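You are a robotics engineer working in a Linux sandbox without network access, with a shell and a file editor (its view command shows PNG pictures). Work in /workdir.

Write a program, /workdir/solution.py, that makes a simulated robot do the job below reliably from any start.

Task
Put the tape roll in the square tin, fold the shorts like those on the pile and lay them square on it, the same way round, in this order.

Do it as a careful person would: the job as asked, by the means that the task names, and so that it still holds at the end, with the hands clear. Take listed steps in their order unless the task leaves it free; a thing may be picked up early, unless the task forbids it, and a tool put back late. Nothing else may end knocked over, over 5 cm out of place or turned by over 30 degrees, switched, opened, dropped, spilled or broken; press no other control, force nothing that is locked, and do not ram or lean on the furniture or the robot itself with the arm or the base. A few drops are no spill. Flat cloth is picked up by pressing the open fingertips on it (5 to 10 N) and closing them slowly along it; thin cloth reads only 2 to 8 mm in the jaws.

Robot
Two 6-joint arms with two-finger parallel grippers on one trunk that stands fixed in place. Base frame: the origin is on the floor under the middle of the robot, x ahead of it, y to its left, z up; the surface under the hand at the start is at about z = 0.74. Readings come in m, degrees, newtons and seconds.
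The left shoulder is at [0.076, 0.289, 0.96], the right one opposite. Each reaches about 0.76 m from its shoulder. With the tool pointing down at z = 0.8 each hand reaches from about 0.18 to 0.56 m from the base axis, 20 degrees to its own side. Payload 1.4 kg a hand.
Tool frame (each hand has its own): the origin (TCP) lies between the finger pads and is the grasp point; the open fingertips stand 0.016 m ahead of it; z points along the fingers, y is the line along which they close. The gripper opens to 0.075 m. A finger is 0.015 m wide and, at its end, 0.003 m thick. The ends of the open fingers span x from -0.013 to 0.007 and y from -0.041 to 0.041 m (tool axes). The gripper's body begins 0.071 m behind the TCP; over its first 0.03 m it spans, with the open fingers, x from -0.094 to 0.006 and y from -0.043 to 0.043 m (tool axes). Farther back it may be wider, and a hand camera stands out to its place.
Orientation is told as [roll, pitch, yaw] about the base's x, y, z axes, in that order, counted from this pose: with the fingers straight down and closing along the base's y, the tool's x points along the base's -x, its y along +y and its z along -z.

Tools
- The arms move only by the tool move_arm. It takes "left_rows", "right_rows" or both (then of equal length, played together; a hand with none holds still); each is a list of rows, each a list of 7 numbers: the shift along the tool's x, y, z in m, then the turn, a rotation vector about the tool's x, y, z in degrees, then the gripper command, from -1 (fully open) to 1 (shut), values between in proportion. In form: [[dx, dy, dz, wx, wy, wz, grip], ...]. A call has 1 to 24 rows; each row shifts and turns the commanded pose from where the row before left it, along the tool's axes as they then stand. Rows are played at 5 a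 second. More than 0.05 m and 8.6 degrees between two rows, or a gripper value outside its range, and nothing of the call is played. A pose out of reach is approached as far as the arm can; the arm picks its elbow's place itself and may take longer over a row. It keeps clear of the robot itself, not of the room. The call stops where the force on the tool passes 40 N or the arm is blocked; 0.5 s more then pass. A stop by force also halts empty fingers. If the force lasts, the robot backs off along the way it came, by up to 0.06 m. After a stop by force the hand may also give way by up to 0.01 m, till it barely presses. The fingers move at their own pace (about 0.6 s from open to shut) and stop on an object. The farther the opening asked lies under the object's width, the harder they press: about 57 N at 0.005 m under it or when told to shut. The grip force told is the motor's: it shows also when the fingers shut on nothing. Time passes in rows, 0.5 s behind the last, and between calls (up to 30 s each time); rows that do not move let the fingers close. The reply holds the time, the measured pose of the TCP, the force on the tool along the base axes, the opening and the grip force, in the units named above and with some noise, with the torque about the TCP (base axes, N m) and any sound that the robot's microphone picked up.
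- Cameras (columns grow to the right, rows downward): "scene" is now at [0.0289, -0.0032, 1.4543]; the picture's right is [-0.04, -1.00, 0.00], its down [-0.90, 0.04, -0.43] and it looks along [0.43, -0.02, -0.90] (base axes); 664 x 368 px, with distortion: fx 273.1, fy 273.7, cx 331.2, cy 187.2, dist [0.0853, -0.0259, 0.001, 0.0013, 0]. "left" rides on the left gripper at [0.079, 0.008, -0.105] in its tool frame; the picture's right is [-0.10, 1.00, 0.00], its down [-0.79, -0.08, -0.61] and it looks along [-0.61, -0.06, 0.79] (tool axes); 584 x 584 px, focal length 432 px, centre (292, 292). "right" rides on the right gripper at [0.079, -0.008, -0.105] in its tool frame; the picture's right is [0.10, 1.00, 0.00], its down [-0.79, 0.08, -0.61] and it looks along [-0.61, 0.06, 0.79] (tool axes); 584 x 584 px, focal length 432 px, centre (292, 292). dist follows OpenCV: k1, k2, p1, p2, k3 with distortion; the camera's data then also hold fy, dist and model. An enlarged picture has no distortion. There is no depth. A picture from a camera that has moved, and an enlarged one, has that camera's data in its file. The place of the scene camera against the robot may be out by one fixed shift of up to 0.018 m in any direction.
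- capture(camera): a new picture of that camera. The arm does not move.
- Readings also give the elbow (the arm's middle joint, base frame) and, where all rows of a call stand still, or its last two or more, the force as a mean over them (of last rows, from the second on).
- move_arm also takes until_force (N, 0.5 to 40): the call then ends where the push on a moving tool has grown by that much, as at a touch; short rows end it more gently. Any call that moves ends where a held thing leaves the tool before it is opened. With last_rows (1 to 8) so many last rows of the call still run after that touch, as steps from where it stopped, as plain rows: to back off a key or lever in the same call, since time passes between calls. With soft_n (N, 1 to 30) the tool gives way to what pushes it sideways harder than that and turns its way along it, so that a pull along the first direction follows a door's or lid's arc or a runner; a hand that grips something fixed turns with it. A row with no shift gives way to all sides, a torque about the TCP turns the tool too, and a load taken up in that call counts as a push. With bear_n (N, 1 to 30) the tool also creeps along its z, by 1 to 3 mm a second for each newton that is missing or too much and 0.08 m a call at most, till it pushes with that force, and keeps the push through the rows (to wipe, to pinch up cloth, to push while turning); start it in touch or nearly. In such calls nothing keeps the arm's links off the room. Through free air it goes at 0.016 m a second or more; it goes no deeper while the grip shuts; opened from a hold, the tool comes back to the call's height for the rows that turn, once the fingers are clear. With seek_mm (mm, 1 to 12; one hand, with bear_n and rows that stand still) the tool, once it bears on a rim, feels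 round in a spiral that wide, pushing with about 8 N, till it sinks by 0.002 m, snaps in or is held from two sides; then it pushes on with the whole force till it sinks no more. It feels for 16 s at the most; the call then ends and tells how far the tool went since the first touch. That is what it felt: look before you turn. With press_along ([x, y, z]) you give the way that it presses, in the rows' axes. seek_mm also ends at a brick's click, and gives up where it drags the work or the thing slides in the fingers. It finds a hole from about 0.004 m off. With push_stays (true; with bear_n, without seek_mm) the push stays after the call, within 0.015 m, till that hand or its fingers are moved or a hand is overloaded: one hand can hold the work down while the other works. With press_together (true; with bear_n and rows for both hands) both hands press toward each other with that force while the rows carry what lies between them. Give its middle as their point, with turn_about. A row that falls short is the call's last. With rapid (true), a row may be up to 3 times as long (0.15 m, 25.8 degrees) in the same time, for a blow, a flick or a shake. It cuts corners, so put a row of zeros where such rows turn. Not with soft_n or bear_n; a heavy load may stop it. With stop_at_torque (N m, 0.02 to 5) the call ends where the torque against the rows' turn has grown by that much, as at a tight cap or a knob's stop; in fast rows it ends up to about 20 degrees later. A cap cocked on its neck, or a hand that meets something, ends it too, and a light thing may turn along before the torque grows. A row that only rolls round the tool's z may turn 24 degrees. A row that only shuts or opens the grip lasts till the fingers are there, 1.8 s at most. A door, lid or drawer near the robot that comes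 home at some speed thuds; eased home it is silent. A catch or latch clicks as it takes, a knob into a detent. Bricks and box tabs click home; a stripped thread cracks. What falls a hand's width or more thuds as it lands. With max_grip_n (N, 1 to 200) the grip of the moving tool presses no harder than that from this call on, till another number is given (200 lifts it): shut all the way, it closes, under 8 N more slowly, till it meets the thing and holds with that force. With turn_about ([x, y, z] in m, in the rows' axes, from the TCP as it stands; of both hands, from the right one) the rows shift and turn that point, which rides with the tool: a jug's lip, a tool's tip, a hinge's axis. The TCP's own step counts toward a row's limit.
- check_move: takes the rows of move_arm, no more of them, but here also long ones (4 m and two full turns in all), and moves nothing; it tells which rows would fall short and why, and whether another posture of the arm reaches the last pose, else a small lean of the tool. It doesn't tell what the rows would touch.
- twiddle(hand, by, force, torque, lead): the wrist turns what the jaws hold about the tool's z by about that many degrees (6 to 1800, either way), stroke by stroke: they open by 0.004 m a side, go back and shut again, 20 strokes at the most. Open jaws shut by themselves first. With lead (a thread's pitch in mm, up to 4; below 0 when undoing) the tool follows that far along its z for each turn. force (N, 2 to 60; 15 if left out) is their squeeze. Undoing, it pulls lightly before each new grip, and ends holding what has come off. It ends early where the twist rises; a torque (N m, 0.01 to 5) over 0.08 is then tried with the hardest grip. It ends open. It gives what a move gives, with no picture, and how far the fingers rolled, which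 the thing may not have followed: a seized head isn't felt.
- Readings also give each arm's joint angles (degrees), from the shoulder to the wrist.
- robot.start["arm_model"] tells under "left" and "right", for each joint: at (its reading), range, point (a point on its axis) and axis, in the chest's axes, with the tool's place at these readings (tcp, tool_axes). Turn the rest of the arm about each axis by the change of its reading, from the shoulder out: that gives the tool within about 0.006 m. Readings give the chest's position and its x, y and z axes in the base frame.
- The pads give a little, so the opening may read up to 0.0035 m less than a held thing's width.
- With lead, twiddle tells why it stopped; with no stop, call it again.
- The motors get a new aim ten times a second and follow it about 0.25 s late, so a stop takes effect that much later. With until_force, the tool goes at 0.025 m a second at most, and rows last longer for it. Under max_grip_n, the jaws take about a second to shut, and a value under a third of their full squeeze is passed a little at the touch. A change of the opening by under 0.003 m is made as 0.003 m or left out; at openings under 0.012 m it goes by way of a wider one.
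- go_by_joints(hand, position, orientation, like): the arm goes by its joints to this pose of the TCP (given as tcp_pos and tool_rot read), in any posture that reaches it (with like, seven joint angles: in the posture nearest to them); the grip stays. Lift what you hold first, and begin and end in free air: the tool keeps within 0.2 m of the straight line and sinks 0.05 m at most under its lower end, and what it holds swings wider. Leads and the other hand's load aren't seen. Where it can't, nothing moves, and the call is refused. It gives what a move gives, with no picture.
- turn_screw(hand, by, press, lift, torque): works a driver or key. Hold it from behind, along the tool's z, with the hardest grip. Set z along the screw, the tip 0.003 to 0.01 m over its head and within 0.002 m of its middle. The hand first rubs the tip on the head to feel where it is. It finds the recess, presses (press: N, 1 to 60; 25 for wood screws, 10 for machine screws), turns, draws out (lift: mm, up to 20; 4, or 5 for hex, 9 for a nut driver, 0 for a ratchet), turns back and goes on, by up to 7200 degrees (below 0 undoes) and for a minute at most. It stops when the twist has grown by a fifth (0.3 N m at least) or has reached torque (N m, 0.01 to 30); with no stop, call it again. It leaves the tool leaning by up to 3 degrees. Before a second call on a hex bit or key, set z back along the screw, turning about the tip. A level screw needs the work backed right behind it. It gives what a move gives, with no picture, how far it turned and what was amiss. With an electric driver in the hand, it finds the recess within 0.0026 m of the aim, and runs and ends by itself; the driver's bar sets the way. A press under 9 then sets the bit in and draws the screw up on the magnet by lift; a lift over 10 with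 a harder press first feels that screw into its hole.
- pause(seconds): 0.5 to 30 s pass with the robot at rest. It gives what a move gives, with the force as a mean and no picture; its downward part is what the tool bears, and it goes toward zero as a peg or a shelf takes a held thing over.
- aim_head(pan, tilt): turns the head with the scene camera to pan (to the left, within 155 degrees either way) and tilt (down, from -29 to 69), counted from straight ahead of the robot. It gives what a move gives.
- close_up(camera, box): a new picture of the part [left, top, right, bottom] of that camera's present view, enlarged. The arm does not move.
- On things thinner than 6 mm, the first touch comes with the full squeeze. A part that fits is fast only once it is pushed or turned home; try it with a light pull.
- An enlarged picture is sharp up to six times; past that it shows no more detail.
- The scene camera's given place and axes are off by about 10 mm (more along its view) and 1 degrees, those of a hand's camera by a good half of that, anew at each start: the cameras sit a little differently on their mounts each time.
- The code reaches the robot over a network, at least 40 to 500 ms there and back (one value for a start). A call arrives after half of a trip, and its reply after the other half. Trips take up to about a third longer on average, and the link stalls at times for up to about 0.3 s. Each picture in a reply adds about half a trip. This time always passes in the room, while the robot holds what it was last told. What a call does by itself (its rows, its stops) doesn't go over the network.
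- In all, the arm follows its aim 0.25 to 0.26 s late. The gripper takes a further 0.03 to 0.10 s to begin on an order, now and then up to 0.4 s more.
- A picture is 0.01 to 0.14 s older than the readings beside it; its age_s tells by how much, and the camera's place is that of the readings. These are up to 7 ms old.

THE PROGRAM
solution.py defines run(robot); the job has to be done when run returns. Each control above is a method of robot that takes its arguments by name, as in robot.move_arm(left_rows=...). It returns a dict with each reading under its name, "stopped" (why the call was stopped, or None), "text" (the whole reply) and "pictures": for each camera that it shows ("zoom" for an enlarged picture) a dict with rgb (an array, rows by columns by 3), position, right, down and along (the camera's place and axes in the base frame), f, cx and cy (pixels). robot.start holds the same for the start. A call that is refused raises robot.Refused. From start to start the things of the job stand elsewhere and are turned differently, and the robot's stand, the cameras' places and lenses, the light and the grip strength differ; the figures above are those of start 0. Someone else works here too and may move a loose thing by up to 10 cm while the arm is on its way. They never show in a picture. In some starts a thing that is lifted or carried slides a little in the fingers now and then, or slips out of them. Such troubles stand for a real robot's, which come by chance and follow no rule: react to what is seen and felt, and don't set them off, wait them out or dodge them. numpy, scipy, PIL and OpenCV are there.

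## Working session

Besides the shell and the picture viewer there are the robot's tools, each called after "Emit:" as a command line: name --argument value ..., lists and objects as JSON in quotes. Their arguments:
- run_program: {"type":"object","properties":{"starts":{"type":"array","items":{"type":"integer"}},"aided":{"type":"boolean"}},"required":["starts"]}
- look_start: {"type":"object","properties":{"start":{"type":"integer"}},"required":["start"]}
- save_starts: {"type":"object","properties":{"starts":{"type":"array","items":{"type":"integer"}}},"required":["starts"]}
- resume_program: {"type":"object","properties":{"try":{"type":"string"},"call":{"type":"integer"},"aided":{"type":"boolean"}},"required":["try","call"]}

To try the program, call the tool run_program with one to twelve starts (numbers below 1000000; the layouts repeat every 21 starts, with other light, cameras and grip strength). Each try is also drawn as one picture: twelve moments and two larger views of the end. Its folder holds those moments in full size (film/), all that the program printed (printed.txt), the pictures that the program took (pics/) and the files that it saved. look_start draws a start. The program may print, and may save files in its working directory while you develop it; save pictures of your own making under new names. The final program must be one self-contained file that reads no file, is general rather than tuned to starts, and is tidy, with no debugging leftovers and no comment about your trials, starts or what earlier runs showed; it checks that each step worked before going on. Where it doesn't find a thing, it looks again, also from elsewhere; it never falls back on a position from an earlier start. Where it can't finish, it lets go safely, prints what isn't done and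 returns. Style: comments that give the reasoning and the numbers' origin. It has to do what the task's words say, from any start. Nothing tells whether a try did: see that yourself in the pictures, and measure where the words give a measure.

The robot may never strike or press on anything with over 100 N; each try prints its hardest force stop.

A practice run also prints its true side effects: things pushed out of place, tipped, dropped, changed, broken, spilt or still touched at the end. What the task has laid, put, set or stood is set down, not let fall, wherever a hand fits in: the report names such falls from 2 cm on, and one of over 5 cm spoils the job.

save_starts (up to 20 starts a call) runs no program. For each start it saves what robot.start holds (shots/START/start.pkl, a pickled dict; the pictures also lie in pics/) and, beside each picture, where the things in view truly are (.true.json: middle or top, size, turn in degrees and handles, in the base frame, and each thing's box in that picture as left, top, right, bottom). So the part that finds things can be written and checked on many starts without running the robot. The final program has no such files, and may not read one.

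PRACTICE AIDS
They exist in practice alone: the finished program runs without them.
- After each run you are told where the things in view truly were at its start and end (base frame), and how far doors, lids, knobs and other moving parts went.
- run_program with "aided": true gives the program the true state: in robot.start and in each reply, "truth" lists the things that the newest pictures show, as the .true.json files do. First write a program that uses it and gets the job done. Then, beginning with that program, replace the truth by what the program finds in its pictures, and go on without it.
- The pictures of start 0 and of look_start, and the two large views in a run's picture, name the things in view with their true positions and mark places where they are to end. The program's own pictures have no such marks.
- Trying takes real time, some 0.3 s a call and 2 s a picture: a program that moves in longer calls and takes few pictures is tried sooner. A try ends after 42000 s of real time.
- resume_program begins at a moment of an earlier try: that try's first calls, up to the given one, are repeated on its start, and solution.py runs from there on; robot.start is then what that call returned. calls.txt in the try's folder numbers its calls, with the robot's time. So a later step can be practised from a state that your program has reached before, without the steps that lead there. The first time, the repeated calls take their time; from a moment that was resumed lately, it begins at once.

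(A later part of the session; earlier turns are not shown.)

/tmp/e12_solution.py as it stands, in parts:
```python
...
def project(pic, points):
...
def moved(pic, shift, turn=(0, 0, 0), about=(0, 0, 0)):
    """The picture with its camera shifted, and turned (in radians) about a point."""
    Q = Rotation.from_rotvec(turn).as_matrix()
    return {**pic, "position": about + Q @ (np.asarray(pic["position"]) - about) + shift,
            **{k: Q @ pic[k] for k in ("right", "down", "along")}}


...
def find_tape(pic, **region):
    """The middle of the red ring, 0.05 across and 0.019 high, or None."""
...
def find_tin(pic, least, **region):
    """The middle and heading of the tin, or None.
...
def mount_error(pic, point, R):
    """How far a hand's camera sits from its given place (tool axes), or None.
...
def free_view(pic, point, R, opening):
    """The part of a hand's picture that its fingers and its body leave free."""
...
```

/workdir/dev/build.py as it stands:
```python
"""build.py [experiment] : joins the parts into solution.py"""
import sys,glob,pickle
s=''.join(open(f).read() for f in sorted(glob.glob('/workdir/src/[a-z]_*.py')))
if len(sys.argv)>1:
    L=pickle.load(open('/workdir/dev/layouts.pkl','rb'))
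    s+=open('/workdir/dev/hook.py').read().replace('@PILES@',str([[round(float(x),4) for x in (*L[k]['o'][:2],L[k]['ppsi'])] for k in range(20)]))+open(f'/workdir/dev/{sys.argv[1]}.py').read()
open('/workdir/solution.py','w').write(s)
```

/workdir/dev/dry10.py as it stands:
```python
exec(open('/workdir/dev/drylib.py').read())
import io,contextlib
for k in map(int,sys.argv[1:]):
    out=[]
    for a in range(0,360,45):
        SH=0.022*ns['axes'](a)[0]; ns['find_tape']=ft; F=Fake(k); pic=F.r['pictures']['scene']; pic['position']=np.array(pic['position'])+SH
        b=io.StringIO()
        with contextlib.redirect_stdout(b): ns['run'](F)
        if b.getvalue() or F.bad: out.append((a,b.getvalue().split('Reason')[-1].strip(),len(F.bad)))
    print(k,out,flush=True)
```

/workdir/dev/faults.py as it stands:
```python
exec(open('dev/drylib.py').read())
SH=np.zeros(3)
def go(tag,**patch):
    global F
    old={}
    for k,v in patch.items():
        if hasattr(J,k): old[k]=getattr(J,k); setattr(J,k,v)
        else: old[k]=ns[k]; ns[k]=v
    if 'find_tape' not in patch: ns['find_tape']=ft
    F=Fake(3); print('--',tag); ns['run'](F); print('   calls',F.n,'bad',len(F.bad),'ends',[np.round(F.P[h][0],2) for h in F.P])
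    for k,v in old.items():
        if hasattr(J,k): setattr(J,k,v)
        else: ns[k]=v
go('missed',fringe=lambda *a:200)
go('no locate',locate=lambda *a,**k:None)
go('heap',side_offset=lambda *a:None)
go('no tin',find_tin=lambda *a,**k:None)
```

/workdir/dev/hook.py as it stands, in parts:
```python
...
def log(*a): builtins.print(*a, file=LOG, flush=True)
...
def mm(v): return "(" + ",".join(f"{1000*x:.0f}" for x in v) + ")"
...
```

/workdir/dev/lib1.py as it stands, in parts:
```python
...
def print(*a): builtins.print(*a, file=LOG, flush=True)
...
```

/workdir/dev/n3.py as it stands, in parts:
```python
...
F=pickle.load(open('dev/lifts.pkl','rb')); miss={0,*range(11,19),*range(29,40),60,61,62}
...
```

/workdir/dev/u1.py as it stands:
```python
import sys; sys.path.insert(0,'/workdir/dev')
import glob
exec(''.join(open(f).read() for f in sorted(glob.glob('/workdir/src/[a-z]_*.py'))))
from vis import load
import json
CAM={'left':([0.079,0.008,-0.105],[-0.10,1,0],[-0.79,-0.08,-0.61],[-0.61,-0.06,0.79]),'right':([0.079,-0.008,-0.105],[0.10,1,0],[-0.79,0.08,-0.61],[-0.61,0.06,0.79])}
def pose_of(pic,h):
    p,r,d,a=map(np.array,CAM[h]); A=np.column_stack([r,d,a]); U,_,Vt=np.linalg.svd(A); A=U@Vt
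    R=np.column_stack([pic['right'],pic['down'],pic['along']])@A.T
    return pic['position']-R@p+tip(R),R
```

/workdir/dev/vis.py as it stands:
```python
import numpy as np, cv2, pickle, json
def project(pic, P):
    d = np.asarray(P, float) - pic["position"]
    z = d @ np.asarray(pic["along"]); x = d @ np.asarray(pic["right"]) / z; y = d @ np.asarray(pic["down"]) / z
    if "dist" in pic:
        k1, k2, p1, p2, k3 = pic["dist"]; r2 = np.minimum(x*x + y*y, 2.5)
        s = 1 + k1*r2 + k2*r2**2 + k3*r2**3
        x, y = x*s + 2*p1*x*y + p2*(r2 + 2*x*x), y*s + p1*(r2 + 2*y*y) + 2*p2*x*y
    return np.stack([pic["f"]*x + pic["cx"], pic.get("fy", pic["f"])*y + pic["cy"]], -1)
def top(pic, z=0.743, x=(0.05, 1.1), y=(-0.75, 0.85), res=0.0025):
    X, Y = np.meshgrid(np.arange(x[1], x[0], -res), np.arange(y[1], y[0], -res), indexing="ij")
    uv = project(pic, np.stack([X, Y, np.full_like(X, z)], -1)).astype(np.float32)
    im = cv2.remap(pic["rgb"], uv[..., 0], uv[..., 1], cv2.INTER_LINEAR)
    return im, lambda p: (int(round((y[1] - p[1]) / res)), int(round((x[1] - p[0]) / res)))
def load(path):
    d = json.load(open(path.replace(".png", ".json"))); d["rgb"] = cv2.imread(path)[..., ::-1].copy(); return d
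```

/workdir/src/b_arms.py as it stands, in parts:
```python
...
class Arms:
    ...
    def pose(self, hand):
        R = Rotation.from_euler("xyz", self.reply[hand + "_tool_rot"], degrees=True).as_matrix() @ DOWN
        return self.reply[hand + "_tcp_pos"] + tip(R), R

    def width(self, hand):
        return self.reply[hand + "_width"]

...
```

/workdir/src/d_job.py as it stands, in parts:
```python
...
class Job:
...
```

```bash
cd /workdir; python dev/build.py; awk 'length>120' solution.py; python -m pyflakes solution.py 2>&1 | head; diff old/solution_093.py solution.py; for k in 0 6 9 13; do python dev/dry10.py $k 2>&1 | tail -2 | cut -c1-200; done; timeout 500 python dev/faults.py 2>&1 | tail -15 | cut -c1-220; cp solution.py old/solution_103.py; cp -r src old/src_103
```

```text
python3.13: No module named pyflakes
665c665
< HAND_CORNERS = np.array([(0.082, 0, -0.121)] + [(x, y, -0.087) for x in (-0.091, 0.009) for y in (-0.043, 0.043)])
---
> HAND_CORNERS = np.array([(0.082, 0, -0.121), *product((-0.091, 0.009), (-0.043, 0.043), [-0.087])])
825,826c825,828
<             tape, tin = find_tape(pic), find_tin(pic, 0.42, high=(0.9, 0.4))
<             return None if tape is None or tin is None else (tape, tin, cloths(pic, *FLAT))
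---
>             """Plate and fingers may hide either, so each may come from another picture of the same search."""
>             found = {"tape": find_tape(pic), "tin": find_tin(pic, 0.42, high=(0.9, 0.4))}
>             seen.update({name: place for name, place in found.items() if place is not None})
>             return (seen["tape"], seen["tin"], cloths(pic, *FLAT)) if len(seen) == 2 else None
828a831
>             seen = {}
839,840c842,843
<     def centre_over(self, finder, within):
<         """Steers the right hand over what finder sees in its camera; False if it sees nothing."""
---
>     def centre_over(self, finder, within, offset=0.0):
>         """Steers the right hand over what finder sees in its camera, or that far off it; False if it sees nothing."""
845c848
<             error = -0.04 * pic["along"] if place is None else at(place - point, 0)  # stand back for a wider view
---
>             error = -0.04 * pic["along"] if place is None else at(place + offset - point, 0)  # back for a wider view
853c856
<     def lower_to(self, z):
---
>     def lower_to(self, z, aside=0.0):
855c858
<         self.arms.shift(["right"], (z - self.arms.pose("right")[0][2]) * Z, step=0.008)
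---
>         self.arms.shift(["right"], (z - self.arms.pose("right")[0][2]) * Z + aside, step=0.008)
869c872,875
<             """Fingers clear of tin and cloth and level with each other; the hand leans in only to clear the plate."""
---
>             """Fingers clear of tin and cloth and level with each other; the hand leans in only to clear the plate.
> 
>             The plate counts most for the fingers, since the arm won't bring them within 0.022 of it.
>             """
872c878,879
<             return min(0.03, *gaps) - OPEN * abs(R[2, 1]) - 3 * max(overhang(tape, R), overhang(tin[0], R))
---
>             cramped = max(overhang(tape, R), overhang(tin[0], R)) + 3 * max(0, PLATE + 0.022 - fingers[:, 0].min())
>             return min(0.03, *gaps) - OPEN * abs(R[2, 1]) - 3 * cramped
874,877c881,888
<         grips = [(lean, leaned("right", [low, as_far], tool(bearing("right", tape) + roll, -lean)))
<                  for lean in (0, 10, 20, 28) for roll in sorted(range(-75, 91, 15), key=abs)]
<         R = max(grips, key=lambda grip: room(grip[1]) - 0.001 * grip[0])[1]
<         self.approach({"right": (at(tape, TABLE + 0.055), R, OPEN)}, -0.04 * Z)
---
>         grips = []
>         for lean, roll in product((0, 10, 18), sorted(range(-75, 91, 15), key=abs)):
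>             with suppress(Failed):
>                 grips.append((lean, leaned("right", [low, as_far], tool(bearing("right", tape) + roll, -lean))))
>         R = first(sorted(grips, key=lambda grip: 0.001 * grip[0] - room(grip[1])), "the tape roll")[1]
>         # The hand hovers 0.01 clear of the plate; only low down is there room for the fingers beneath its edge.
>         offset = overhang(tape - [0.01, 0, 0], R) * axes(0)[0]
>         self.approach({"right": (at(tape + offset, TABLE + 0.055), R, OPEN)}, -0.04 * Z)
879c890
<         if not (self.centre_over(find_tape, 0.006) and self.lower_to(TABLE + 0.002)):
---
>         if not (self.centre_over(find_tape, 0.006, offset) and self.lower_to(TABLE + 0.002, -offset)):
891a903
>         start = start + [overhang(start, R), 0, 0]  # the lift leads out from under the plate
958,960c970,973
<         # Near the robot the fingertips lean toward it, to keep the camera 0.02 off the plate: a degree gains 0.004.
<         Q = leaned("left", [end - 0.06 * shorts.v], rot(shorts.v, overhang(end - 0.02 * shorts.u, R) / 0.004) @ R)
<         end -= 0.1 * (Q - R)[:, 2] @ shorts.u * shorts.u  # ten degrees of added lean land the leg 0.017 farther ahead
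---
>         # Near the robot the fingertips lean toward it, to keep the camera 0.03 off the plate: a degree gains 0.004.
>         Q = leaned("left", [end - 0.06 * shorts.v], rot(shorts.v, overhang(end - 0.03 * shorts.u, R) / 0.004) @ R)
>         # Ten degrees of added lean, be it ahead or across, land the leg 0.009 farther ahead.
>         end -= 0.05 * (Q - R)[:, 2] @ (shorts.u - shorts.v) * shorts.u
            ~~~~~~~~~~~~~~~~^^^^^^^^^^^^^^^^^^^^^^^^^^
TypeError: <lambda>() takes 3 positional arguments but 4 were given
            ~~~~~~~~~~~~~~~~^^^^^^^^^^^^^^^^^^^^^^^^^^
TypeError: <lambda>() takes 3 positional arguments but 4 were given
            ~~~~~~~~~~~~~~~~^^^^^^^^^^^^^^^^^^^^^^^^^^
TypeError: <lambda>() takes 3 positional arguments but 4 were given
            ~~~~~~~~~~~~~~~~^^^^^^^^^^^^^^^^^^^^^^^^^^
TypeError: <lambda>() takes 3 positional arguments but 4 were given
    go('missed',fringe=lambda *a:200)
    ~~^^^^^^^^^^^^^^^^^^^^^^^^^^^^^^^
  File "/workdir/dev/faults.py", line 10, in go
    F=Fake(3); print('--',tag); ns['run'](F); print('   calls',F.n,'bad',len(F.bad),'ends',[np.round(F.P[h][0],2) for h in F.P])
                                ~~~~~~~~~^^^
  File "solution.py", line 1196, in run
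    steps[name]()
    ~~~~~~~~~~~^^
  File "solution.py", line 835, in stow_tape
    if self.pick_tape(tape, tin, garments):
       ~~~~~~~~~~~~~~^^^^^^^^^^^^^^^^^^^^^
  File "solution.py", line 890, in pick_tape
    if not (self.centre_over(find_tape, 0.006, offset) and self.lower_to(TABLE + 0.002, -offset)):
            ~~~~~~~~~~~~~~~~^^^^^^^^^^^^^^^^^^^^^^^^^^
TypeError: <lambda>() takes 3 positional arguments but 4 were given
```

```bash
cd /workdir; grep -n "centre_over" dev/*.py | cut -c1-200; sed -i -E "/centre_over/s/(centre_over *= *lambda [a-z_, ]*):/\1,*a:/" dev/dry*.py dev/faults.py; for k in 0 6 9 13; do python dev/dry10.py $k 2>&1 | tail -2 | cut -c1-200; done; timeout 500 python dev/faults.py 2>&1 | tail -22 | cut -c1-220
```

```text
dev/dry2.py:36:J=ns['Job']; ns['fringe']=lambda *a:9; ns['locate']=lambda pic,p,R,g,**k:(p+SH*(not k),R); ns['mount_error']=lambda *a:np.zeros(3); J.centre_over=lambda s,f,w:True; J.side_offset=lambda
dev/drylib.py:36:J=ns['Job']; ns['fringe']=lambda *a:9; ns['locate']=lambda pic,p,R,g,**k:(p+SH*(not k),R); ns['mount_error']=lambda *a:np.zeros(3); J.centre_over=lambda s,f,w:True; J.side_offset=lamb
0 []
6 []
9 []
13 []
-- missed
Not done: fold the shorts across and lay them square on the pile. Reason: the fingers don't get hold of both legs
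   calls 142 bad 0 ends [array([0.14, 0.59, 1.01]), array([ 0.14, -0.59,  1.01])]
-- no locate
Not done: fold one leg of the shorts over the other; fold the shorts across and lay them square on the pile. Reason: the hand cameras don't show the cloth where the scene camera saw it
   calls 80 bad 0 ends [array([0.14, 0.59, 1.01]), array([ 0.14, -0.59,  1.01])]
-- heap
Not done: fold the shorts across and lay them square on the pile. Reason: the shorts won't land stretched out
   calls 68 bad 0 ends [array([0.14, 0.59, 1.01]), array([ 0.14, -0.59,  1.01])]
-- no tin
Not done: put the tape roll in the tin; fold one leg of the shorts over the other; fold the shorts across and lay them square on the pile. Reason: can't see the tape roll and the tin
   calls 12 bad 0 ends [array([0.14, 0.59, 1.01]), array([ 0.14, -0.59,  1.01])]
```

Emit:
run_program --starts '[413,414,415,416,417,418,419,420,421,422,423,424]'

```text
start 413: the program ran to its end; ended at 140 s after 93 calls; force stops 0; side effects: none; picture: runs/103_start413/film.png
truly, at the start (base frame, m): tape roll middle [0.359, -0.195, 0.749], turned -102.0 degrees; tin top [0.397, -0.326, 0.744], turned -90.0 degrees; blue work shorts middle [0.52, 0.234, 0.743], its own corners (two of the hem, then the upper outer ends) [[0.282, 0.551, 0.747], [0.282, -0.083, 0.746], [0.762, 0.035, 0.747], [0.761, 0.428, 0.751]], the middle of its top edge [0.762, 0.234, 0.742], 100% lying open; square tin middle [0.397, -0.326, 0.755], turned -90.0 degrees
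truly, at the end (base frame, m): tape roll middle [0.399, -0.333, 0.753], turned -122.0 degrees; tin top [0.397, -0.326, 0.744], turned -90.0 degrees; blue work shorts middle [0.615, -0.249, 0.782], its own corners (two of the hem, then the upper outer ends) [[0.711, -0.381, 0.774], [0.731, -0.393, 0.78], [0.775, -0.282, 0.776], [0.754, -0.283, 0.789]], the middle of its top edge [0.731, -0.098, 0.792], 30% lying open; square tin middle [0.397, -0.326, 0.755], turned -90.0 degrees

start 414: the program ran to its end; ended at 139 s after 90 calls; force stops 0; side effects: none; picture: runs/103_start414/film.png
truly, at the start (base frame, m): tape roll middle [0.337, -0.26, 0.749], turned 36.0 degrees; tin top [0.278, -0.398, 0.744], turned -103.0 degrees; blue work shorts middle [0.525, 0.119, 0.743], its own corners (two of the hem, then the upper outer ends) [[0.366, 0.482, 0.747], [0.221, -0.136, 0.746], [0.715, -0.129, 0.747], [0.804, 0.253, 0.751]], the middle of its top edge [0.761, 0.064, 0.742], 100% lying open; square tin middle [0.278, -0.398, 0.755], turned -103.0 degrees; folded work shorts middle [0.564, -0.389, 0.764], turned -85.0 degrees; folded work shorts middle [0.557, -0.39, 0.748], turned -88.0 degrees
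truly, at the end (base frame, m): tape roll middle [0.279, -0.4, 0.753], turned -28.0 degrees; tin top [0.278, -0.398, 0.744], turned -103.0 degrees; blue work shorts middle [0.542, -0.374, 0.781], its own corners (two of the hem, then the upper outer ends) [[0.621, -0.531, 0.774], [0.639, -0.536, 0.789], [0.703, -0.421, 0.776], [0.682, -0.42, 0.789]], the middle of its top edge [0.679, -0.234, 0.794], 31% lying open; square tin middle [0.278, -0.398, 0.755], turned -103.0 degrees

start 415: the program ran to its end; ended at 147 s after 86 calls; force stops 0; side effects: none; picture: runs/103_start415/film.png
truly, at the start (base frame, m): tape roll middle [0.304, -0.264, 0.749], turned 5.0 degrees; tin top [0.284, -0.401, 0.744], turned -94.0 degrees; blue work shorts middle [0.449, 0.148, 0.743], its own corners (two of the hem, then the upper outer ends) [[0.236, 0.483, 0.747], [0.188, -0.15, 0.746], [0.675, -0.068, 0.747], [0.704, 0.324, 0.751]], the middle of its top edge [0.69, 0.13, 0.742], 100% lying open; square tin middle [0.284, -0.401, 0.755], turned -94.0 degrees; folded work shorts middle [0.541, -0.319, 0.764], turned -93.0 degrees; folded work shorts middle [0.532, -0.333, 0.748], turned -96.0 degrees
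truly, at the end (base frame, m): tape roll middle [0.286, -0.4, 0.753], turned -65.0 degrees; tin top [0.284, -0.401, 0.744], turned -94.0 degrees; blue work shorts middle [0.519, -0.298, 0.781], its own corners (two of the hem, then the upper outer ends) [[0.582, -0.467, 0.773], [0.594, -0.48, 0.791], [0.669, -0.356, 0.775], [0.648, -0.36, 0.789]], the middle of its top edge [0.661, -0.173, 0.795], 30% lying open; square tin middle [0.284, -0.401, 0.755], turned -94.0 degrees

start 416: the program ran to its end; ended at 147 s after 89 calls; force stops 0; side effects: none; picture: runs/103_start416/film.png
truly, at the start (base frame, m): tape roll middle [0.328, -0.203, 0.749], turned -157.0 degrees; tin top [0.268, -0.323, 0.744], turned -99.0 degrees; blue work shorts middle [0.478, 0.21, 0.743], its own corners (two of the hem, then the upper outer ends) [[0.293, 0.561, 0.747], [0.193, -0.065, 0.746], [0.685, -0.023, 0.747], [0.747, 0.365, 0.751]], the middle of its top edge [0.717, 0.172, 0.742], 100% lying open; square tin middle [0.268, -0.323, 0.755], turned -99.0 degrees; folded work shorts middle [0.573, -0.285, 0.764], turned -89.0 degrees; folded work shorts middle [0.569, -0.292, 0.748], turned -92.0 degrees
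truly, at the end (base frame, m): tape roll middle [0.27, -0.329, 0.753], turned -171.0 degrees; tin top [0.268, -0.323, 0.744], turned -99.0 degrees; blue work shorts middle [0.551, -0.265, 0.781], its own corners (two of the hem, then the upper outer ends) [[0.626, -0.417, 0.774], [0.643, -0.435, 0.777], [0.708, -0.33, 0.777], [0.683, -0.326, 0.793]], the middle of its top edge [0.7, -0.141, 0.791], 32% lying open; square tin middle [0.268, -0.323, 0.755], turned -99.0 degrees; front end shield middle [0.281, -0.882, 0.754], turned -99.0 degrees

start 417: the program ran to its end; ended at 133 s after 89 calls; force stops 0; side effects: none; picture: runs/103_start417/film.png
truly, at the start (base frame, m): tape roll middle [0.376, -0.219, 0.749], turned -78.0 degrees; tin top [0.332, -0.359, 0.744], turned -91.0 degrees; blue work shorts middle [0.466, 0.198, 0.743], its own corners (two of the hem, then the upper outer ends) [[0.235, 0.52, 0.747], [0.222, -0.114, 0.746], [0.704, -0.005, 0.747], [0.711, 0.388, 0.751]], the middle of its top edge [0.708, 0.193, 0.742], 100% lying open; square tin middle [0.332, -0.359, 0.755], turned -91.0 degrees; folded work shorts middle [0.629, -0.282, 0.764], turned -83.0 degrees; folded work shorts middle [0.625, -0.29, 0.748], turned -85.0 degrees
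truly, at the end (base frame, m): tape roll middle [0.336, -0.358, 0.753], turned -63.0 degrees; tin top [0.331, -0.359, 0.744], turned -91.0 degrees; blue work shorts middle [0.612, -0.267, 0.782], its own corners (two of the hem, then the upper outer ends) [[0.695, -0.438, 0.771], [0.716, -0.416, 0.776], [0.774, -0.288, 0.774], [0.757, -0.302, 0.786]], the middle of its top edge [0.728, -0.111, 0.793], 32% lying open; square tin middle [0.331, -0.359, 0.755], turned -91.0 degrees

start 418: the program ran to its end; ended at 222 s after 151 calls; force stops 0; side effects: ws tin was pushed out of place; picture: runs/103_start418/film.png
truly, at the start (base frame, m): tape roll middle [0.459, -0.12, 0.749], turned 123.0 degrees; tin top [0.455, -0.255, 0.744], turned -85.0 degrees; blue work shorts middle [0.532, 0.313, 0.743], its own corners (two of the hem, then the upper outer ends) [[0.268, 0.609, 0.747], [0.321, -0.023, 0.746], [0.789, 0.135, 0.747], [0.756, 0.527, 0.751]], the middle of its top edge [0.773, 0.333, 0.742], 100% lying open; square tin middle [0.455, -0.255, 0.755], turned -85.0 degrees
truly, at the end (base frame, m): tape roll middle [0.376, -0.165, 0.753], turned 125.0 degrees; tin top [0.398, -0.19, 0.744], turned -82.0 degrees; blue work shorts middle [0.756, -0.085, 0.781], its own corners (two of the hem, then the upper outer ends) [[0.828, -0.262, 0.773], [0.86, -0.257, 0.781], [0.907, -0.134, 0.777], [0.892, -0.12, 0.793]], the middle of its top edge [0.883, 0.062, 0.781], 32% lying open

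start 419: the program ran to its end; ended at 132 s after 87 calls; force stops 0; side effects: none; picture: runs/103_start419/film.png
truly, at the start (base frame, m): tape roll middle [0.303, -0.216, 0.749], turned -4.0 degrees; tin top [0.279, -0.384, 0.744], turned -95.0 degrees; blue work shorts middle [0.449, 0.164, 0.743], its own corners (two of the hem, then the upper outer ends) [[0.238, 0.5, 0.747], [0.185, -0.132, 0.746], [0.673, -0.054, 0.747], [0.705, 0.338, 0.751]], the middle of its top edge [0.69, 0.144, 0.742], 100% lying open; square tin middle [0.279, -0.384, 0.755], turned -95.0 degrees; folded work shorts middle [0.55, -0.309, 0.764], turned -92.0 degrees; folded work shorts middle [0.542, -0.321, 0.748], turned -94.0 degrees
truly, at the end (base frame, m): tape roll middle [0.281, -0.385, 0.753], turned -72.0 degrees; tin top [0.279, -0.384, 0.744], turned -95.0 degrees; blue work shorts middle [0.532, -0.299, 0.781], its own corners (two of the hem, then the upper outer ends) [[0.587, -0.473, 0.76], [0.591, -0.487, 0.783], [0.69, -0.349, 0.775], [0.667, -0.351, 0.788]], the middle of its top edge [0.678, -0.167, 0.796], 32% lying open; square tin middle [0.279, -0.384, 0.755], turned -95.0 degrees

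start 420: the program ran to its end; ended at 146 s after 84 calls; force stops 0; side effects: none; picture: runs/103_start420/film.png
truly, at the start (base frame, m): tape roll middle [0.384, -0.188, 0.749], turned -75.0 degrees; tin top [0.383, -0.368, 0.744], turned -93.0 degrees; blue work shorts middle [0.534, 0.186, 0.743], its own corners (two of the hem, then the upper outer ends) [[0.312, 0.514, 0.747], [0.281, -0.119, 0.746], [0.765, -0.025, 0.747], [0.784, 0.368, 0.751]], the middle of its top edge [0.776, 0.174, 0.742], 100% lying open; square tin middle [0.383, -0.368, 0.755], turned -93.0 degrees; folded work shorts middle [0.675, -0.322, 0.764], turned -88.0 degrees; folded work shorts middle [0.669, -0.332, 0.748], turned -90.0 degrees
truly, at the end (base frame, m): tape roll middle [0.386, -0.37, 0.753], turned -144.0 degrees; tin top [0.383, -0.368, 0.744], turned -93.0 degrees; blue work shorts middle [0.664, -0.303, 0.781], its own corners (two of the hem, then the upper outer ends) [[0.72, -0.483, 0.769], [0.746, -0.482, 0.766], [0.823, -0.345, 0.773], [0.802, -0.342, 0.791]], the middle of its top edge [0.798, -0.154, 0.786], 32% lying open; square tin middle [0.383, -0.368, 0.755], turned -93.0 degrees

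start 421: the program ran to its end; ended at 151 s after 86 calls; force stops 0; side effects: none; picture: runs/103_start421/film.png
truly, at the start (base frame, m): tape roll middle [0.308, -0.116, 0.749], turned 5.0 degrees; tin top [0.36, -0.309, 0.744], turned -92.0 degrees; blue work shorts middle [0.507, 0.245, 0.743], its own corners (two of the hem, then the upper outer ends) [[0.283, 0.572, 0.747], [0.255, -0.061, 0.746], [0.74, 0.036, 0.747], [0.756, 0.429, 0.751]], the middle of its top edge [0.749, 0.234, 0.742], 100% lying open; square tin middle [0.36, -0.309, 0.755], turned -92.0 degrees; folded work shorts middle [0.621, -0.23, 0.764], turned -90.0 degrees
truly, at the end (base frame, m): tape roll middle [0.361, -0.31, 0.753], turned -1.0 degrees; tin top [0.36, -0.309, 0.744], turned -92.0 degrees; blue work shorts middle [0.608, -0.208, 0.782], its own corners (two of the hem, then the upper outer ends) [[0.687, -0.374, 0.773], [0.706, -0.372, 0.785], [0.756, -0.267, 0.775], [0.729, -0.283, 0.787]], the middle of its top edge [0.75, -0.094, 0.797], 31% lying open; square tin middle [0.36, -0.309, 0.755], turned -92.0 degrees

start 422: the program ran to its end; ended at 152 s after 91 calls; force stops 0; side effects: none; picture: runs/103_start422/film.png
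truly, at the start (base frame, m): tape roll middle [0.365, -0.108, 0.749], turned -81.0 degrees; tin top [0.263, -0.305, 0.744], turned -103.0 degrees; blue work shorts middle [0.507, 0.214, 0.743], its own corners (two of the hem, then the upper outer ends) [[0.345, 0.576, 0.747], [0.205, -0.043, 0.746], [0.699, -0.033, 0.747], [0.785, 0.351, 0.751]], the middle of its top edge [0.743, 0.161, 0.742], 100% lying open; square tin middle [0.263, -0.305, 0.755], turned -103.0 degrees; folded work shorts middle [0.55, -0.284, 0.764], turned -90.0 degrees; folded work shorts middle [0.546, -0.289, 0.748], turned -93.0 degrees
truly, at the end (base frame, m): tape roll middle [0.258, -0.305, 0.753], turned -107.0 degrees; tin top [0.263, -0.305, 0.744], turned -103.0 degrees; blue work shorts middle [0.531, -0.27, 0.782], its own corners (two of the hem, then the upper outer ends) [[0.592, -0.428, 0.773], [0.593, -0.457, 0.783], [0.685, -0.332, 0.777], [0.665, -0.323, 0.792]], the middle of its top edge [0.678, -0.137, 0.784], 32% lying open; front end shield middle [0.24, -0.864, 0.754], turned -103.0 degrees; square tin middle [0.263, -0.305, 0.755], turned -103.0 degrees; blue fan middle [0.375, -0.856, 0.748], turned -103.0 degrees

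start 423: the program ran to its end; ended at 144 s after 82 calls; force stops 0; side effects: none; picture: runs/103_start423/film.png
truly, at the start (base frame, m): tape roll middle [0.3, -0.24, 0.749], turned 80.0 degrees; tin top [0.298, -0.38, 0.744], turned -93.0 degrees; blue work shorts middle [0.451, 0.173, 0.743], its own corners (two of the hem, then the upper outer ends) [[0.231, 0.503, 0.747], [0.197, -0.131, 0.746], [0.682, -0.038, 0.747], [0.703, 0.354, 0.751]], the middle of its top edge [0.693, 0.16, 0.742], 100% lying open; square tin middle [0.298, -0.38, 0.755], turned -93.0 degrees; folded work shorts middle [0.597, -0.317, 0.764], turned -87.0 degrees; folded work shorts middle [0.592, -0.326, 0.748], turned -89.0 degrees
truly, at the end (base frame, m): tape roll middle [0.303, -0.38, 0.753], turned 4.0 degrees; tin top [0.298, -0.38, 0.744], turned -93.0 degrees; blue work shorts middle [0.579, -0.304, 0.781], its own corners (two of the hem, then the upper outer ends) [[0.652, -0.474, 0.773], [0.679, -0.473, 0.774], [0.745, -0.342, 0.774], [0.718, -0.336, 0.791]], the middle of its top edge [0.705, -0.152, 0.788], 33% lying open; square tin middle [0.298, -0.38, 0.755], turned -93.0 degrees

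start 424: the program ran to its end; ended at 134 s after 93 calls; force stops 0; side effects: none; picture: runs/103_start424/film.png
truly, at the start (base frame, m): tape roll middle [0.391, -0.118, 0.749], turned 75.0 degrees; tin top [0.367, -0.285, 0.744], turned -93.0 degrees; blue work shorts middle [0.524, 0.266, 0.743], its own corners (two of the hem, then the upper outer ends) [[0.306, 0.597, 0.747], [0.267, -0.036, 0.746], [0.753, 0.053, 0.747], [0.777, 0.446, 0.751]], the middle of its top edge [0.766, 0.251, 0.742], 100% lying open; square tin middle [0.367, -0.285, 0.755], turned -93.0 degrees; folded work shorts middle [0.665, -0.221, 0.764], turned -102.0 degrees; folded work shorts middle [0.658, -0.224, 0.748], turned -104.0 degrees
truly, at the end (base frame, m): tape roll middle [0.373, -0.288, 0.753], turned 89.0 degrees; tin top [0.367, -0.285, 0.744], turned -93.0 degrees; blue work shorts middle [0.656, -0.195, 0.782], its own corners (two of the hem, then the upper outer ends) [[0.699, -0.357, 0.775], [0.701, -0.372, 0.795], [0.799, -0.291, 0.777], [0.765, -0.294, 0.789]], the middle of its top edge [0.832, -0.114, 0.795], 31% lying open
```

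View /workdir/runs/103_start418/film.png

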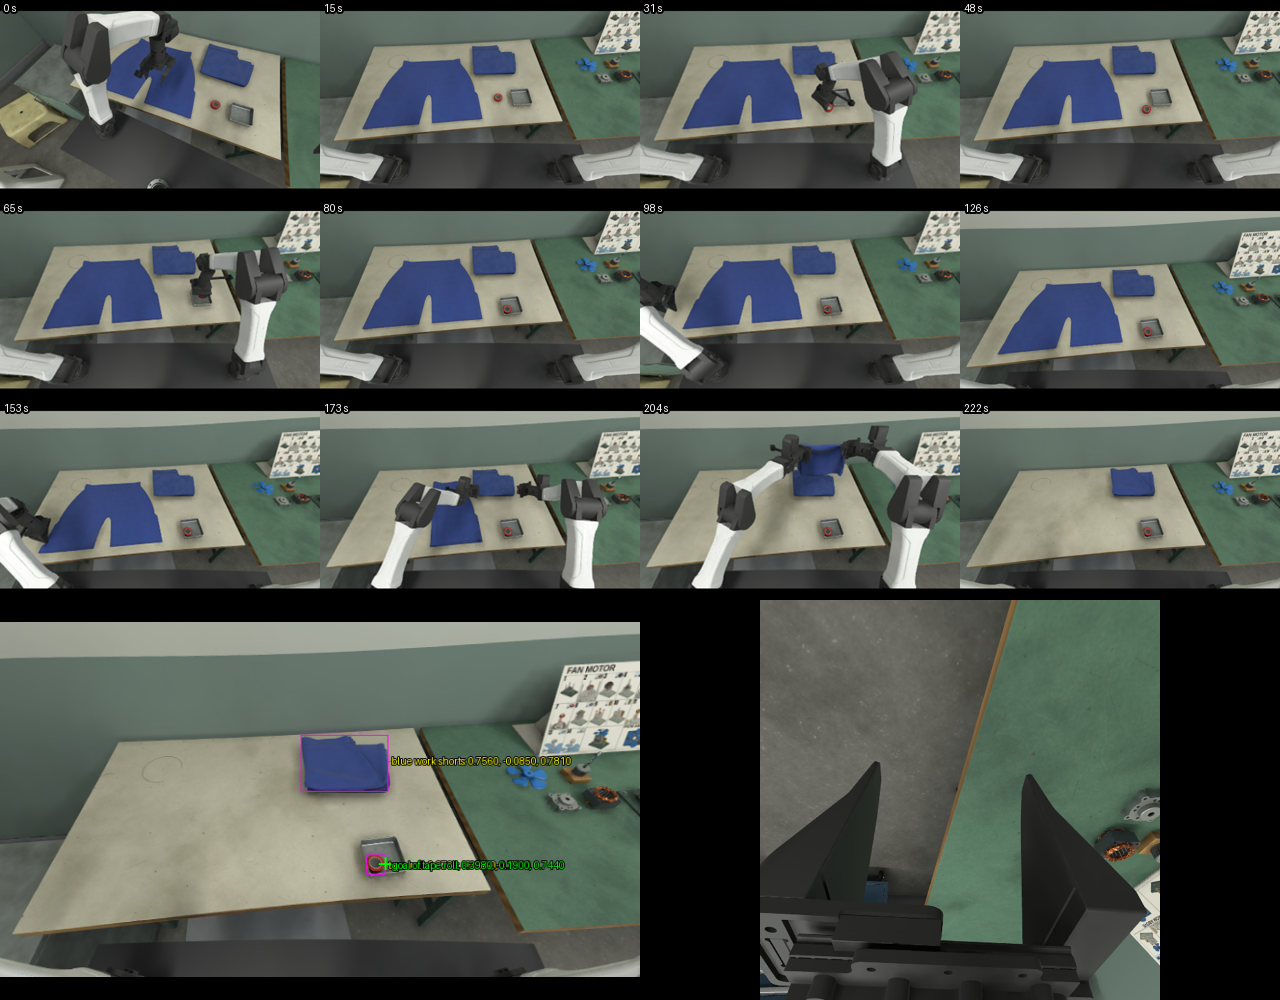

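```bash
cd /workdir; cat runs/103_start*/printed.txt; awk '{printf "%s:%s%s ", $1,$2,substr($4,1,1)}' runs/103_start418/calls.txt; echo; ls runs/103_start418/pics | grep png | sed 's/.png//' | tr '\n' ' '
cat > dev/end_103.txt <<'E'
413 [[0.711, -0.381, 0.774], [0.731, -0.393, 0.78], [0.775, -0.282, 0.776], [0.754, -0.283, 0.789],[0.731, -0.098, 0.792]]
414 [[0.621, -0.531, 0.774], [0.639, -0.536, 0.789], [0.703, -0.421, 0.776], [0.682, -0.42, 0.789],[0.679, -0.234, 0.794]]
415 [[0.582, -0.467, 0.773], [0.594, -0.48, 0.791], [0.669, -0.356, 0.775], [0.648, -0.36, 0.789],[0.661, -0.173, 0.795]]
416 [[0.626, -0.417, 0.774], [0.643, -0.435, 0.777], [0.708, -0.33, 0.777], [0.683, -0.326, 0.793],[0.7, -0.141, 0.791]]
417 [[0.695, -0.438, 0.771], [0.716, -0.416, 0.776], [0.774, -0.288, 0.774], [0.757, -0.302, 0.786],[0.728, -0.111, 0.793]]
418 [[0.828, -0.262, 0.773], [0.86, -0.257, 0.781], [0.907, -0.134, 0.777], [0.892, -0.12, 0.793],[0.883, 0.062, 0.781]]
419 [[0.587, -0.473, 0.76], [0.591, -0.487, 0.783], [0.69, -0.349, 0.775], [0.667, -0.351, 0.788],[0.678, -0.167, 0.796]]
420 [[0.72, -0.483, 0.769], [0.746, -0.482, 0.766], [0.823, -0.345, 0.773], [0.802, -0.342, 0.791],[0.798, -0.154, 0.786]]
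421 [[0.687, -0.374, 0.773], [0.706, -0.372, 0.785], [0.756, -0.267, 0.775], [0.729, -0.283, 0.787],[0.75, -0.094, 0.797]]
422 [[0.592, -0.428, 0.773], [0.593, -0.457, 0.783], [0.685, -0.332, 0.777], [0.665, -0.323, 0.792],[0.678, -0.137, 0.784]]
423 [[0.652, -0.474, 0.773], [0.679, -0.473, 0.774], [0.745, -0.342, 0.774], [0.718, -0.336, 0.791],[0.705, -0.152, 0.788]]
424 [[0.699, -0.357, 0.775], [0.701, -0.372, 0.795], [0.799, -0.291, 0.777], [0.765, -0.294, 0.789],[0.832, -0.114, 0.795]]
E
echo; python dev/final.py 103 | grep -v layout
```

```text
1:1.1p 2:4.0m 3:5.5a 4:5.6c 5:9.3m 6:10.6m 7:10.8c 8:11.1c 9:14.7m 10:14.8c 11:18.9m 12:20.2m 13:20.3c 14:21.9m 15:22.1c 16:23.3m 17:23.4c 18:24.4m 19:24.6c 20:25.5m 21:27.6m 22:29.5m 23:30.8m 24:31.7m 25:33.4m 26:33.5c 27:34.6m 28:34.8c 29:35.9m 30:37.8m 31:38.7m 32:40.1m 33:41.4m 34:42.5m 35:43.4m 36:44.9m 37:48.0m 38:48.1c 39:52.4m 40:53.6m 41:53.8c 42:54.8m 43:54.9c 44:55.9m 45:57.8m 46:59.7m 47:60.9m 48:61.8m 49:63.5m 50:63.7c 51:64.8m 52:65.0c 53:66.1m 54:67.9m 55:68.8m 56:70.3m 57:71.6m 58:72.7m 59:73.5m 60:75.0m 61:78.1m 62:78.2c 63:79.5c 64:83.0m 65:84.3m 66:84.4c 67:86.4m 68:87.6m 69:87.8c 70:91.2m 71:92.5m 72:92.7c 73:94.4m 74:95.7m 75:95.9c 76:97.8m 77:99.1m 78:100.4m 79:110.8m 80:111.7m 81:113.5m 82:117.8m 83:119.1m 84:120.6m 85:121.4m 86:124.7m 87:126.0a 88:126.1c 89:129.7m 90:131.0m 91:131.1c 92:132.8m 93:134.1m 94:134.2c 95:137.6m 96:138.9m 97:139.0c 98:140.8m 99:142.1m 100:142.2c 101:144.1m 102:145.4m 103:146.7m 104:152.7m 105:153.6m 106:158.3m 107:160.5m 108:164.0m 109:164.2c 110:164.6c 111:167.7m 112:169.0m 113:169.3c 114:170.3c 115:171.9m 116:173.3m 117:173.5c 118:174.5c 119:176.3m 120:178.0m 121:179.2m 122:179.5c 123:180.3c 124:181.9m 125:183.2m 126:183.4c 127:185.3m 128:186.6m 129:187.9m 130:193.6m 131:195.0m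 132:196.3m 133:196.5c 134:202.4m 135:203.2m 136:204.4p 137:206.4m 138:207.8m 139:208.8m 140:209.7m 141:209.9c 142:210.1c 143:210.8c 144:213.2m 145:213.4c 146:214.0c 147:215.8m 148:216.8m 149:218.5m 150:221.6m 151:221.8c 
000_left 000_right 000_scene 005_scene 008_left 010_right 012_scene 016_right 018_right 020_right 022_right 031_right 033_right 046_scene 050_right 052_right 060_right 063_right 075_scene 076_scene 079_left 083_left 087_left 090_left 107_scene 110_left 114_left 117_left 121_left 132_scene 133_scene 136_left 137_right 141_left 142_right 146_left 147_right 151_left 159_right 168_scene 169_left 170_right 172_left 173_right 179_scene 
413 out past the pile (cm): right -1.3  far -0.4  waist left -1.4
414 out past the pile (cm): right -0.6  far -0.3  waist left -1.4
415 out past the pile (cm): right -0.0  far -0.9  waist left -0.6
416 out past the pile (cm): right -0.7  far -0.5  waist left -1.7
417 out past the pile (cm): right 0.4  far 0.4  waist left -0.1
418 out past the pile (cm): right -0.5  far -1.5  waist left 0.9
419 out past the pile (cm): right 1.8  far 0.2  waist left -1.2
420 out past the pile (cm): right 0.4  far 0.8  waist left 0.5
421 out past the pile (cm): right -1.4  far -0.4  waist left -2.3
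422 out past the pile (cm): right 1.5  far -0.4  waist left -1.2
423 out past the pile (cm): right 0.2  far 0.7  waist left 0.1
424 out past the pile (cm): right -1.8  far 0.7  waist left -1.9
```

```bash
cd /workdir; cat > /tmp/a2.py <<'E'
exec(open('/workdir/dev/u1.py').read())
d=f'runs/{sys.argv[1]}/pics/'; F=sorted(glob.glob(d+'*right.png'))
pic=load(F[1]); p,R=pose_of(pic,'right'); pic=moved(pic,0); m=mount_error(pic,p,R); print('mount',m)
ims=[]
for f in F[2:12]:
    pic=load(f); p,R=pose_of(pic,'right')
    pic=moved(pic,R@(m if m is not None else np.zeros(3))); pic['free']=free_view(pic,p,R,0.05)
    print(f[-13:],p.round(3),R[:,2].round(2),np.round(find_tape(pic),3),find_tin(pic,0.13,low=p-0.18,high=p+0.18))
    im=pic['rgb'].copy(); cv2.circle(im,tuple(project(pic,p).astype(int)),5,(0,255,0),2)
    ims.append(cv2.resize(im,(300,300),interpolation=cv2.INTER_AREA))
cv2.imwrite('m0.png',np.vstack([np.hstack(ims[:5]),np.hstack(ims[5:])])[...,::-1])
E
python /tmp/a2.py 103_start418
```

```text
mount [ 0.00723404  0.00348891 -0.00716559]
016_right.png [ 0.474 -0.111  0.801] [ 0.01  0.01 -1.  ] [ 0.414 -0.145  0.   ] None
018_right.png [ 0.413 -0.146  0.789] [-0.02  0.   -1.  ] [ 0.379 -0.162  0.   ] None
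020_right.png [ 0.393 -0.157  0.79 ] [-0.01  0.   -1.  ] [ 0.379 -0.162  0.   ] None
022_right.png [ 0.384 -0.161  0.79 ] [-0.02  0.   -1.  ] [ 0.378 -0.161  0.   ] (array([ 0.3461481 , -0.12287354,  0.        ]), 10)
031_right.png [ 0.469 -0.247  0.797] [ 0.01  0.   -1.  ] [ 0.486 -0.225  0.   ] (array([ 0.46113176, -0.25674339,  0.        ]), 10)
033_right.png [ 0.458 -0.255  0.787] [-0.02 -0.   -1.  ] [ 0.467 -0.241  0.   ] (array([ 0.45753139, -0.25541464,  0.        ]), 10)
050_right.png [ 0.397 -0.154  0.8  ] [ 0.01  0.01 -1.  ] [ 0.383 -0.162  0.   ] None
052_right.png [ 0.379 -0.165  0.79 ] [-0.02 -0.01 -1.  ] [ 0.383 -0.16   0.   ] None
060_right.png [ 0.468 -0.247  0.793] [ 0.  0. -1.] [ 0.461 -0.213  0.   ] (array([ 0.46405705, -0.26327017,  0.        ]), 10)
063_right.png [ 0.463 -0.262  0.788] [-0.01 -0.   -1.  ] [ 0.457 -0.231  0.   ] (array([ 0.46134135, -0.25812521,  0.        ]), 10)
```

View /workdir/m0.png

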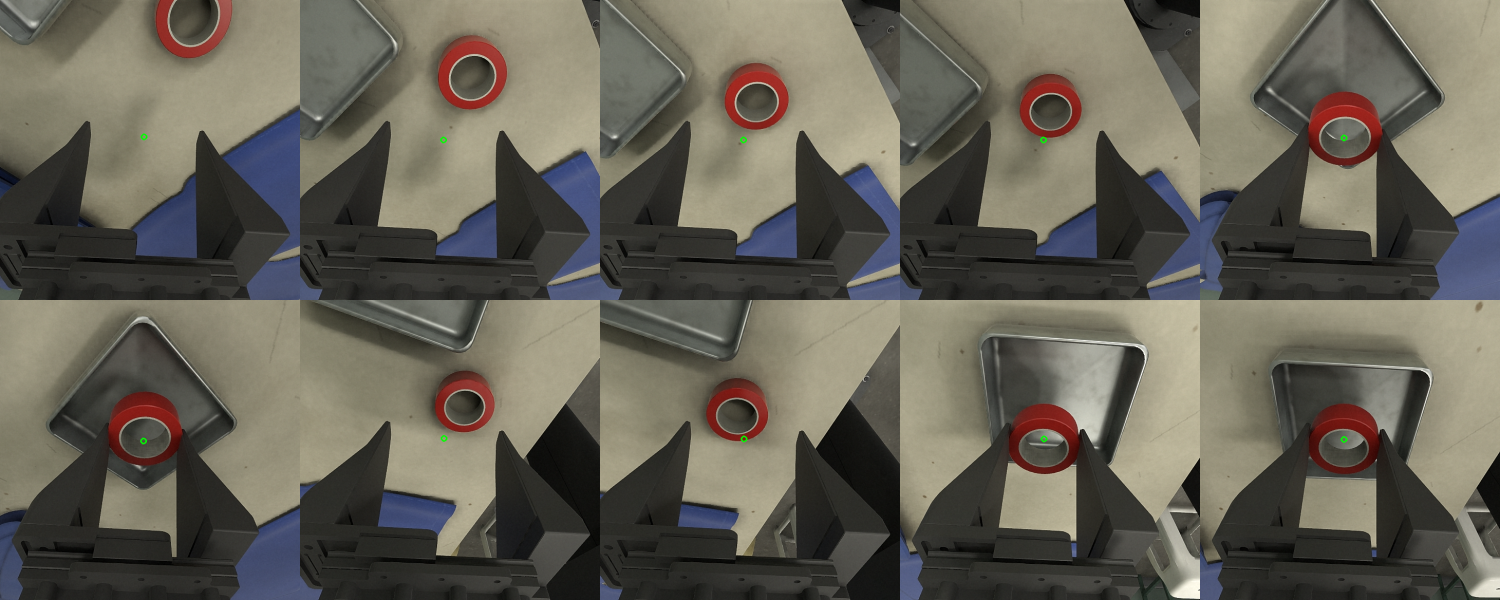

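```bash
cd /workdir; cat > dev/e24.py <<'E'
def run(robot):
    job = Job(robot); A = job.arms
    print("start", mm(A.pose("right")[0]), A.width("right"), A.reply["right_force"])
E
python dev/build.py e24
```

```text
(no output)
```

Emit:
resume_program --try "103_start418" --call 22

```text
start 418: the program ran to its end; ended at 31 s after 1 calls; force stops 0; side effects: ws tape is still touched; picture: runs/104_start418/film.png
truly, at the start (base frame, m): tape roll middle [0.459, -0.12, 0.749], turned 123.0 degrees; tin top [0.455, -0.255, 0.744], turned -85.0 degrees; blue work shorts middle [0.532, 0.313, 0.743], its own corners (two of the hem, then the upper outer ends) [[0.268, 0.609, 0.747], [0.321, -0.023, 0.746], [0.789, 0.135, 0.747], [0.756, 0.527, 0.751]], the middle of its top edge [0.773, 0.333, 0.742], 100% lying open; square tin middle [0.455, -0.255, 0.755], turned -85.0 degrees
truly, at the end (base frame, m): tape roll middle [0.378, -0.165, 0.75], turned 125.0 degrees; tin top [0.455, -0.255, 0.744], turned -85.0 degrees; blue work shorts middle [0.532, 0.313, 0.743], its own corners (two of the hem, then the upper outer ends) [[0.268, 0.609, 0.747], [0.321, -0.023, 0.746], [0.789, 0.135, 0.747], [0.756, 0.527, 0.751]], the middle of its top edge [0.773, 0.333, 0.742], 100% lying open; square tin middle [0.455, -0.255, 0.755], turned -85.0 degrees; folded work shorts middle [0.776, -0.114, 0.764], turned -87.0 degrees; folded work shorts middle [0.769, -0.125, 0.748], turned -89.0 degrees
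start (384,-162,751) 0.0478 [-0.3, 0.6, 2.2]
```

Emit:
resume_program --try "103_start418" --call 30

```text
start 418: the program ran to its end; ended at 39 s after 1 calls; force stops 0; side effects: ws tape is still touched; picture: runs/105_start418/film.png
truly, at the start (base frame, m): tape roll middle [0.459, -0.12, 0.749], turned 123.0 degrees; tin top [0.455, -0.255, 0.744], turned -85.0 degrees; blue work shorts middle [0.532, 0.313, 0.743], its own corners (two of the hem, then the upper outer ends) [[0.268, 0.609, 0.747], [0.321, -0.023, 0.746], [0.789, 0.135, 0.747], [0.756, 0.527, 0.751]], the middle of its top edge [0.773, 0.333, 0.742], 100% lying open; square tin middle [0.455, -0.255, 0.755], turned -85.0 degrees
truly, at the end (base frame, m): tape roll middle [0.459, -0.261, 0.759], turned 120.0 degrees; tin top [0.455, -0.255, 0.744], turned -85.0 degrees; blue work shorts middle [0.532, 0.313, 0.743], its own corners (two of the hem, then the upper outer ends) [[0.268, 0.609, 0.747], [0.321, -0.023, 0.746], [0.789, 0.135, 0.747], [0.756, 0.527, 0.751]], the middle of its top edge [0.773, 0.333, 0.742], 100% lying open; square tin middle [0.455, -0.255, 0.755], turned -85.0 degrees; folded work shorts middle [0.776, -0.114, 0.764], turned -87.0 degrees; folded work shorts middle [0.769, -0.125, 0.748], turned -89.0 degrees
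start (464,-258,760) 0.0478 [-0.1, 0.6, 0.8]
```

Emit:
resume_program --try "103_start418" --call 55

```text
start 418: the program ran to its end; ended at 70 s after 1 calls; force stops 0; side effects: ws tape is still touched; picture: runs/106_start418/film.png
truly, at the start (base frame, m): tape roll middle [0.459, -0.12, 0.749], turned 123.0 degrees; tin top [0.455, -0.255, 0.744], turned -85.0 degrees; blue work shorts middle [0.532, 0.313, 0.743], its own corners (two of the hem, then the upper outer ends) [[0.268, 0.609, 0.747], [0.321, -0.023, 0.746], [0.789, 0.135, 0.747], [0.756, 0.527, 0.751]], the middle of its top edge [0.773, 0.333, 0.742], 100% lying open; square tin middle [0.455, -0.255, 0.755], turned -85.0 degrees
truly, at the end (base frame, m): tape roll middle [0.45, -0.262, 0.775], turned 107.0 degrees; tin top [0.455, -0.255, 0.744], turned -85.0 degrees; blue work shorts middle [0.532, 0.313, 0.743], its own corners (two of the hem, then the upper outer ends) [[0.268, 0.609, 0.747], [0.321, -0.023, 0.746], [0.789, 0.135, 0.747], [0.756, 0.527, 0.751]], the middle of its top edge [0.773, 0.333, 0.742], 100% lying open; square tin middle [0.455, -0.255, 0.755], turned -85.0 degrees; folded work shorts middle [0.776, -0.114, 0.764], turned -87.0 degrees; folded work shorts middle [0.769, -0.125, 0.748], turned -89.0 degrees
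start (454,-262,777) 0.0476 [0.2, 0.0, -2.5]
```

```bash
cd /workdir; python - <<'E'
import glob,re,numpy as np
X=[]
for f in sorted(glob.glob('runs/*/log.txt')):
    if int(f[5:8])<40: continue
    for a,b in re.findall(r'pick True \(\d+,-?\d+,(\d+)\) [\d.]+\n  place \(\d+,-?\d+,(\d+)\) 0.0[45]',open(f).read()): X.append((int(a),int(b),f[5:17]))
A=np.array([x[:2] for x in X]); print(len(A)); 
for v in (A[:,0],A[:,1],A[:,1]-A[:,0]): print(dict(zip(*map(np.ndarray.tolist,np.unique(v,return_counts=True)))))
print([x for x in X if x[1]>755])
E
```

```text
50
{740: 1, 741: 1, 742: 7, 743: 12, 744: 14, 745: 5, 746: 3, 747: 3, 748: 1, 750: 2, 751: 1}
{746: 2, 747: 9, 748: 12, 749: 9, 750: 3, 751: 4, 753: 1, 756: 3, 757: 6, 758: 1}
{1: 1, 2: 1, 3: 6, 4: 13, 5: 11, 6: 5, 7: 1, 8: 3, 9: 1, 10: 1, 11: 2, 13: 4, 15: 1}
[(747, 758, '040_start281'), (743, 756, '043_start271'), (746, 757, '043_start281'), (743, 756, '060_start271'), (748, 757, '060_start281'), (743, 756, '067_start271'), (751, 757, '067_start281'), (744, 757, '077_start271'), (742, 757, '077_start280'), (747, 757, '077_start281')]
```

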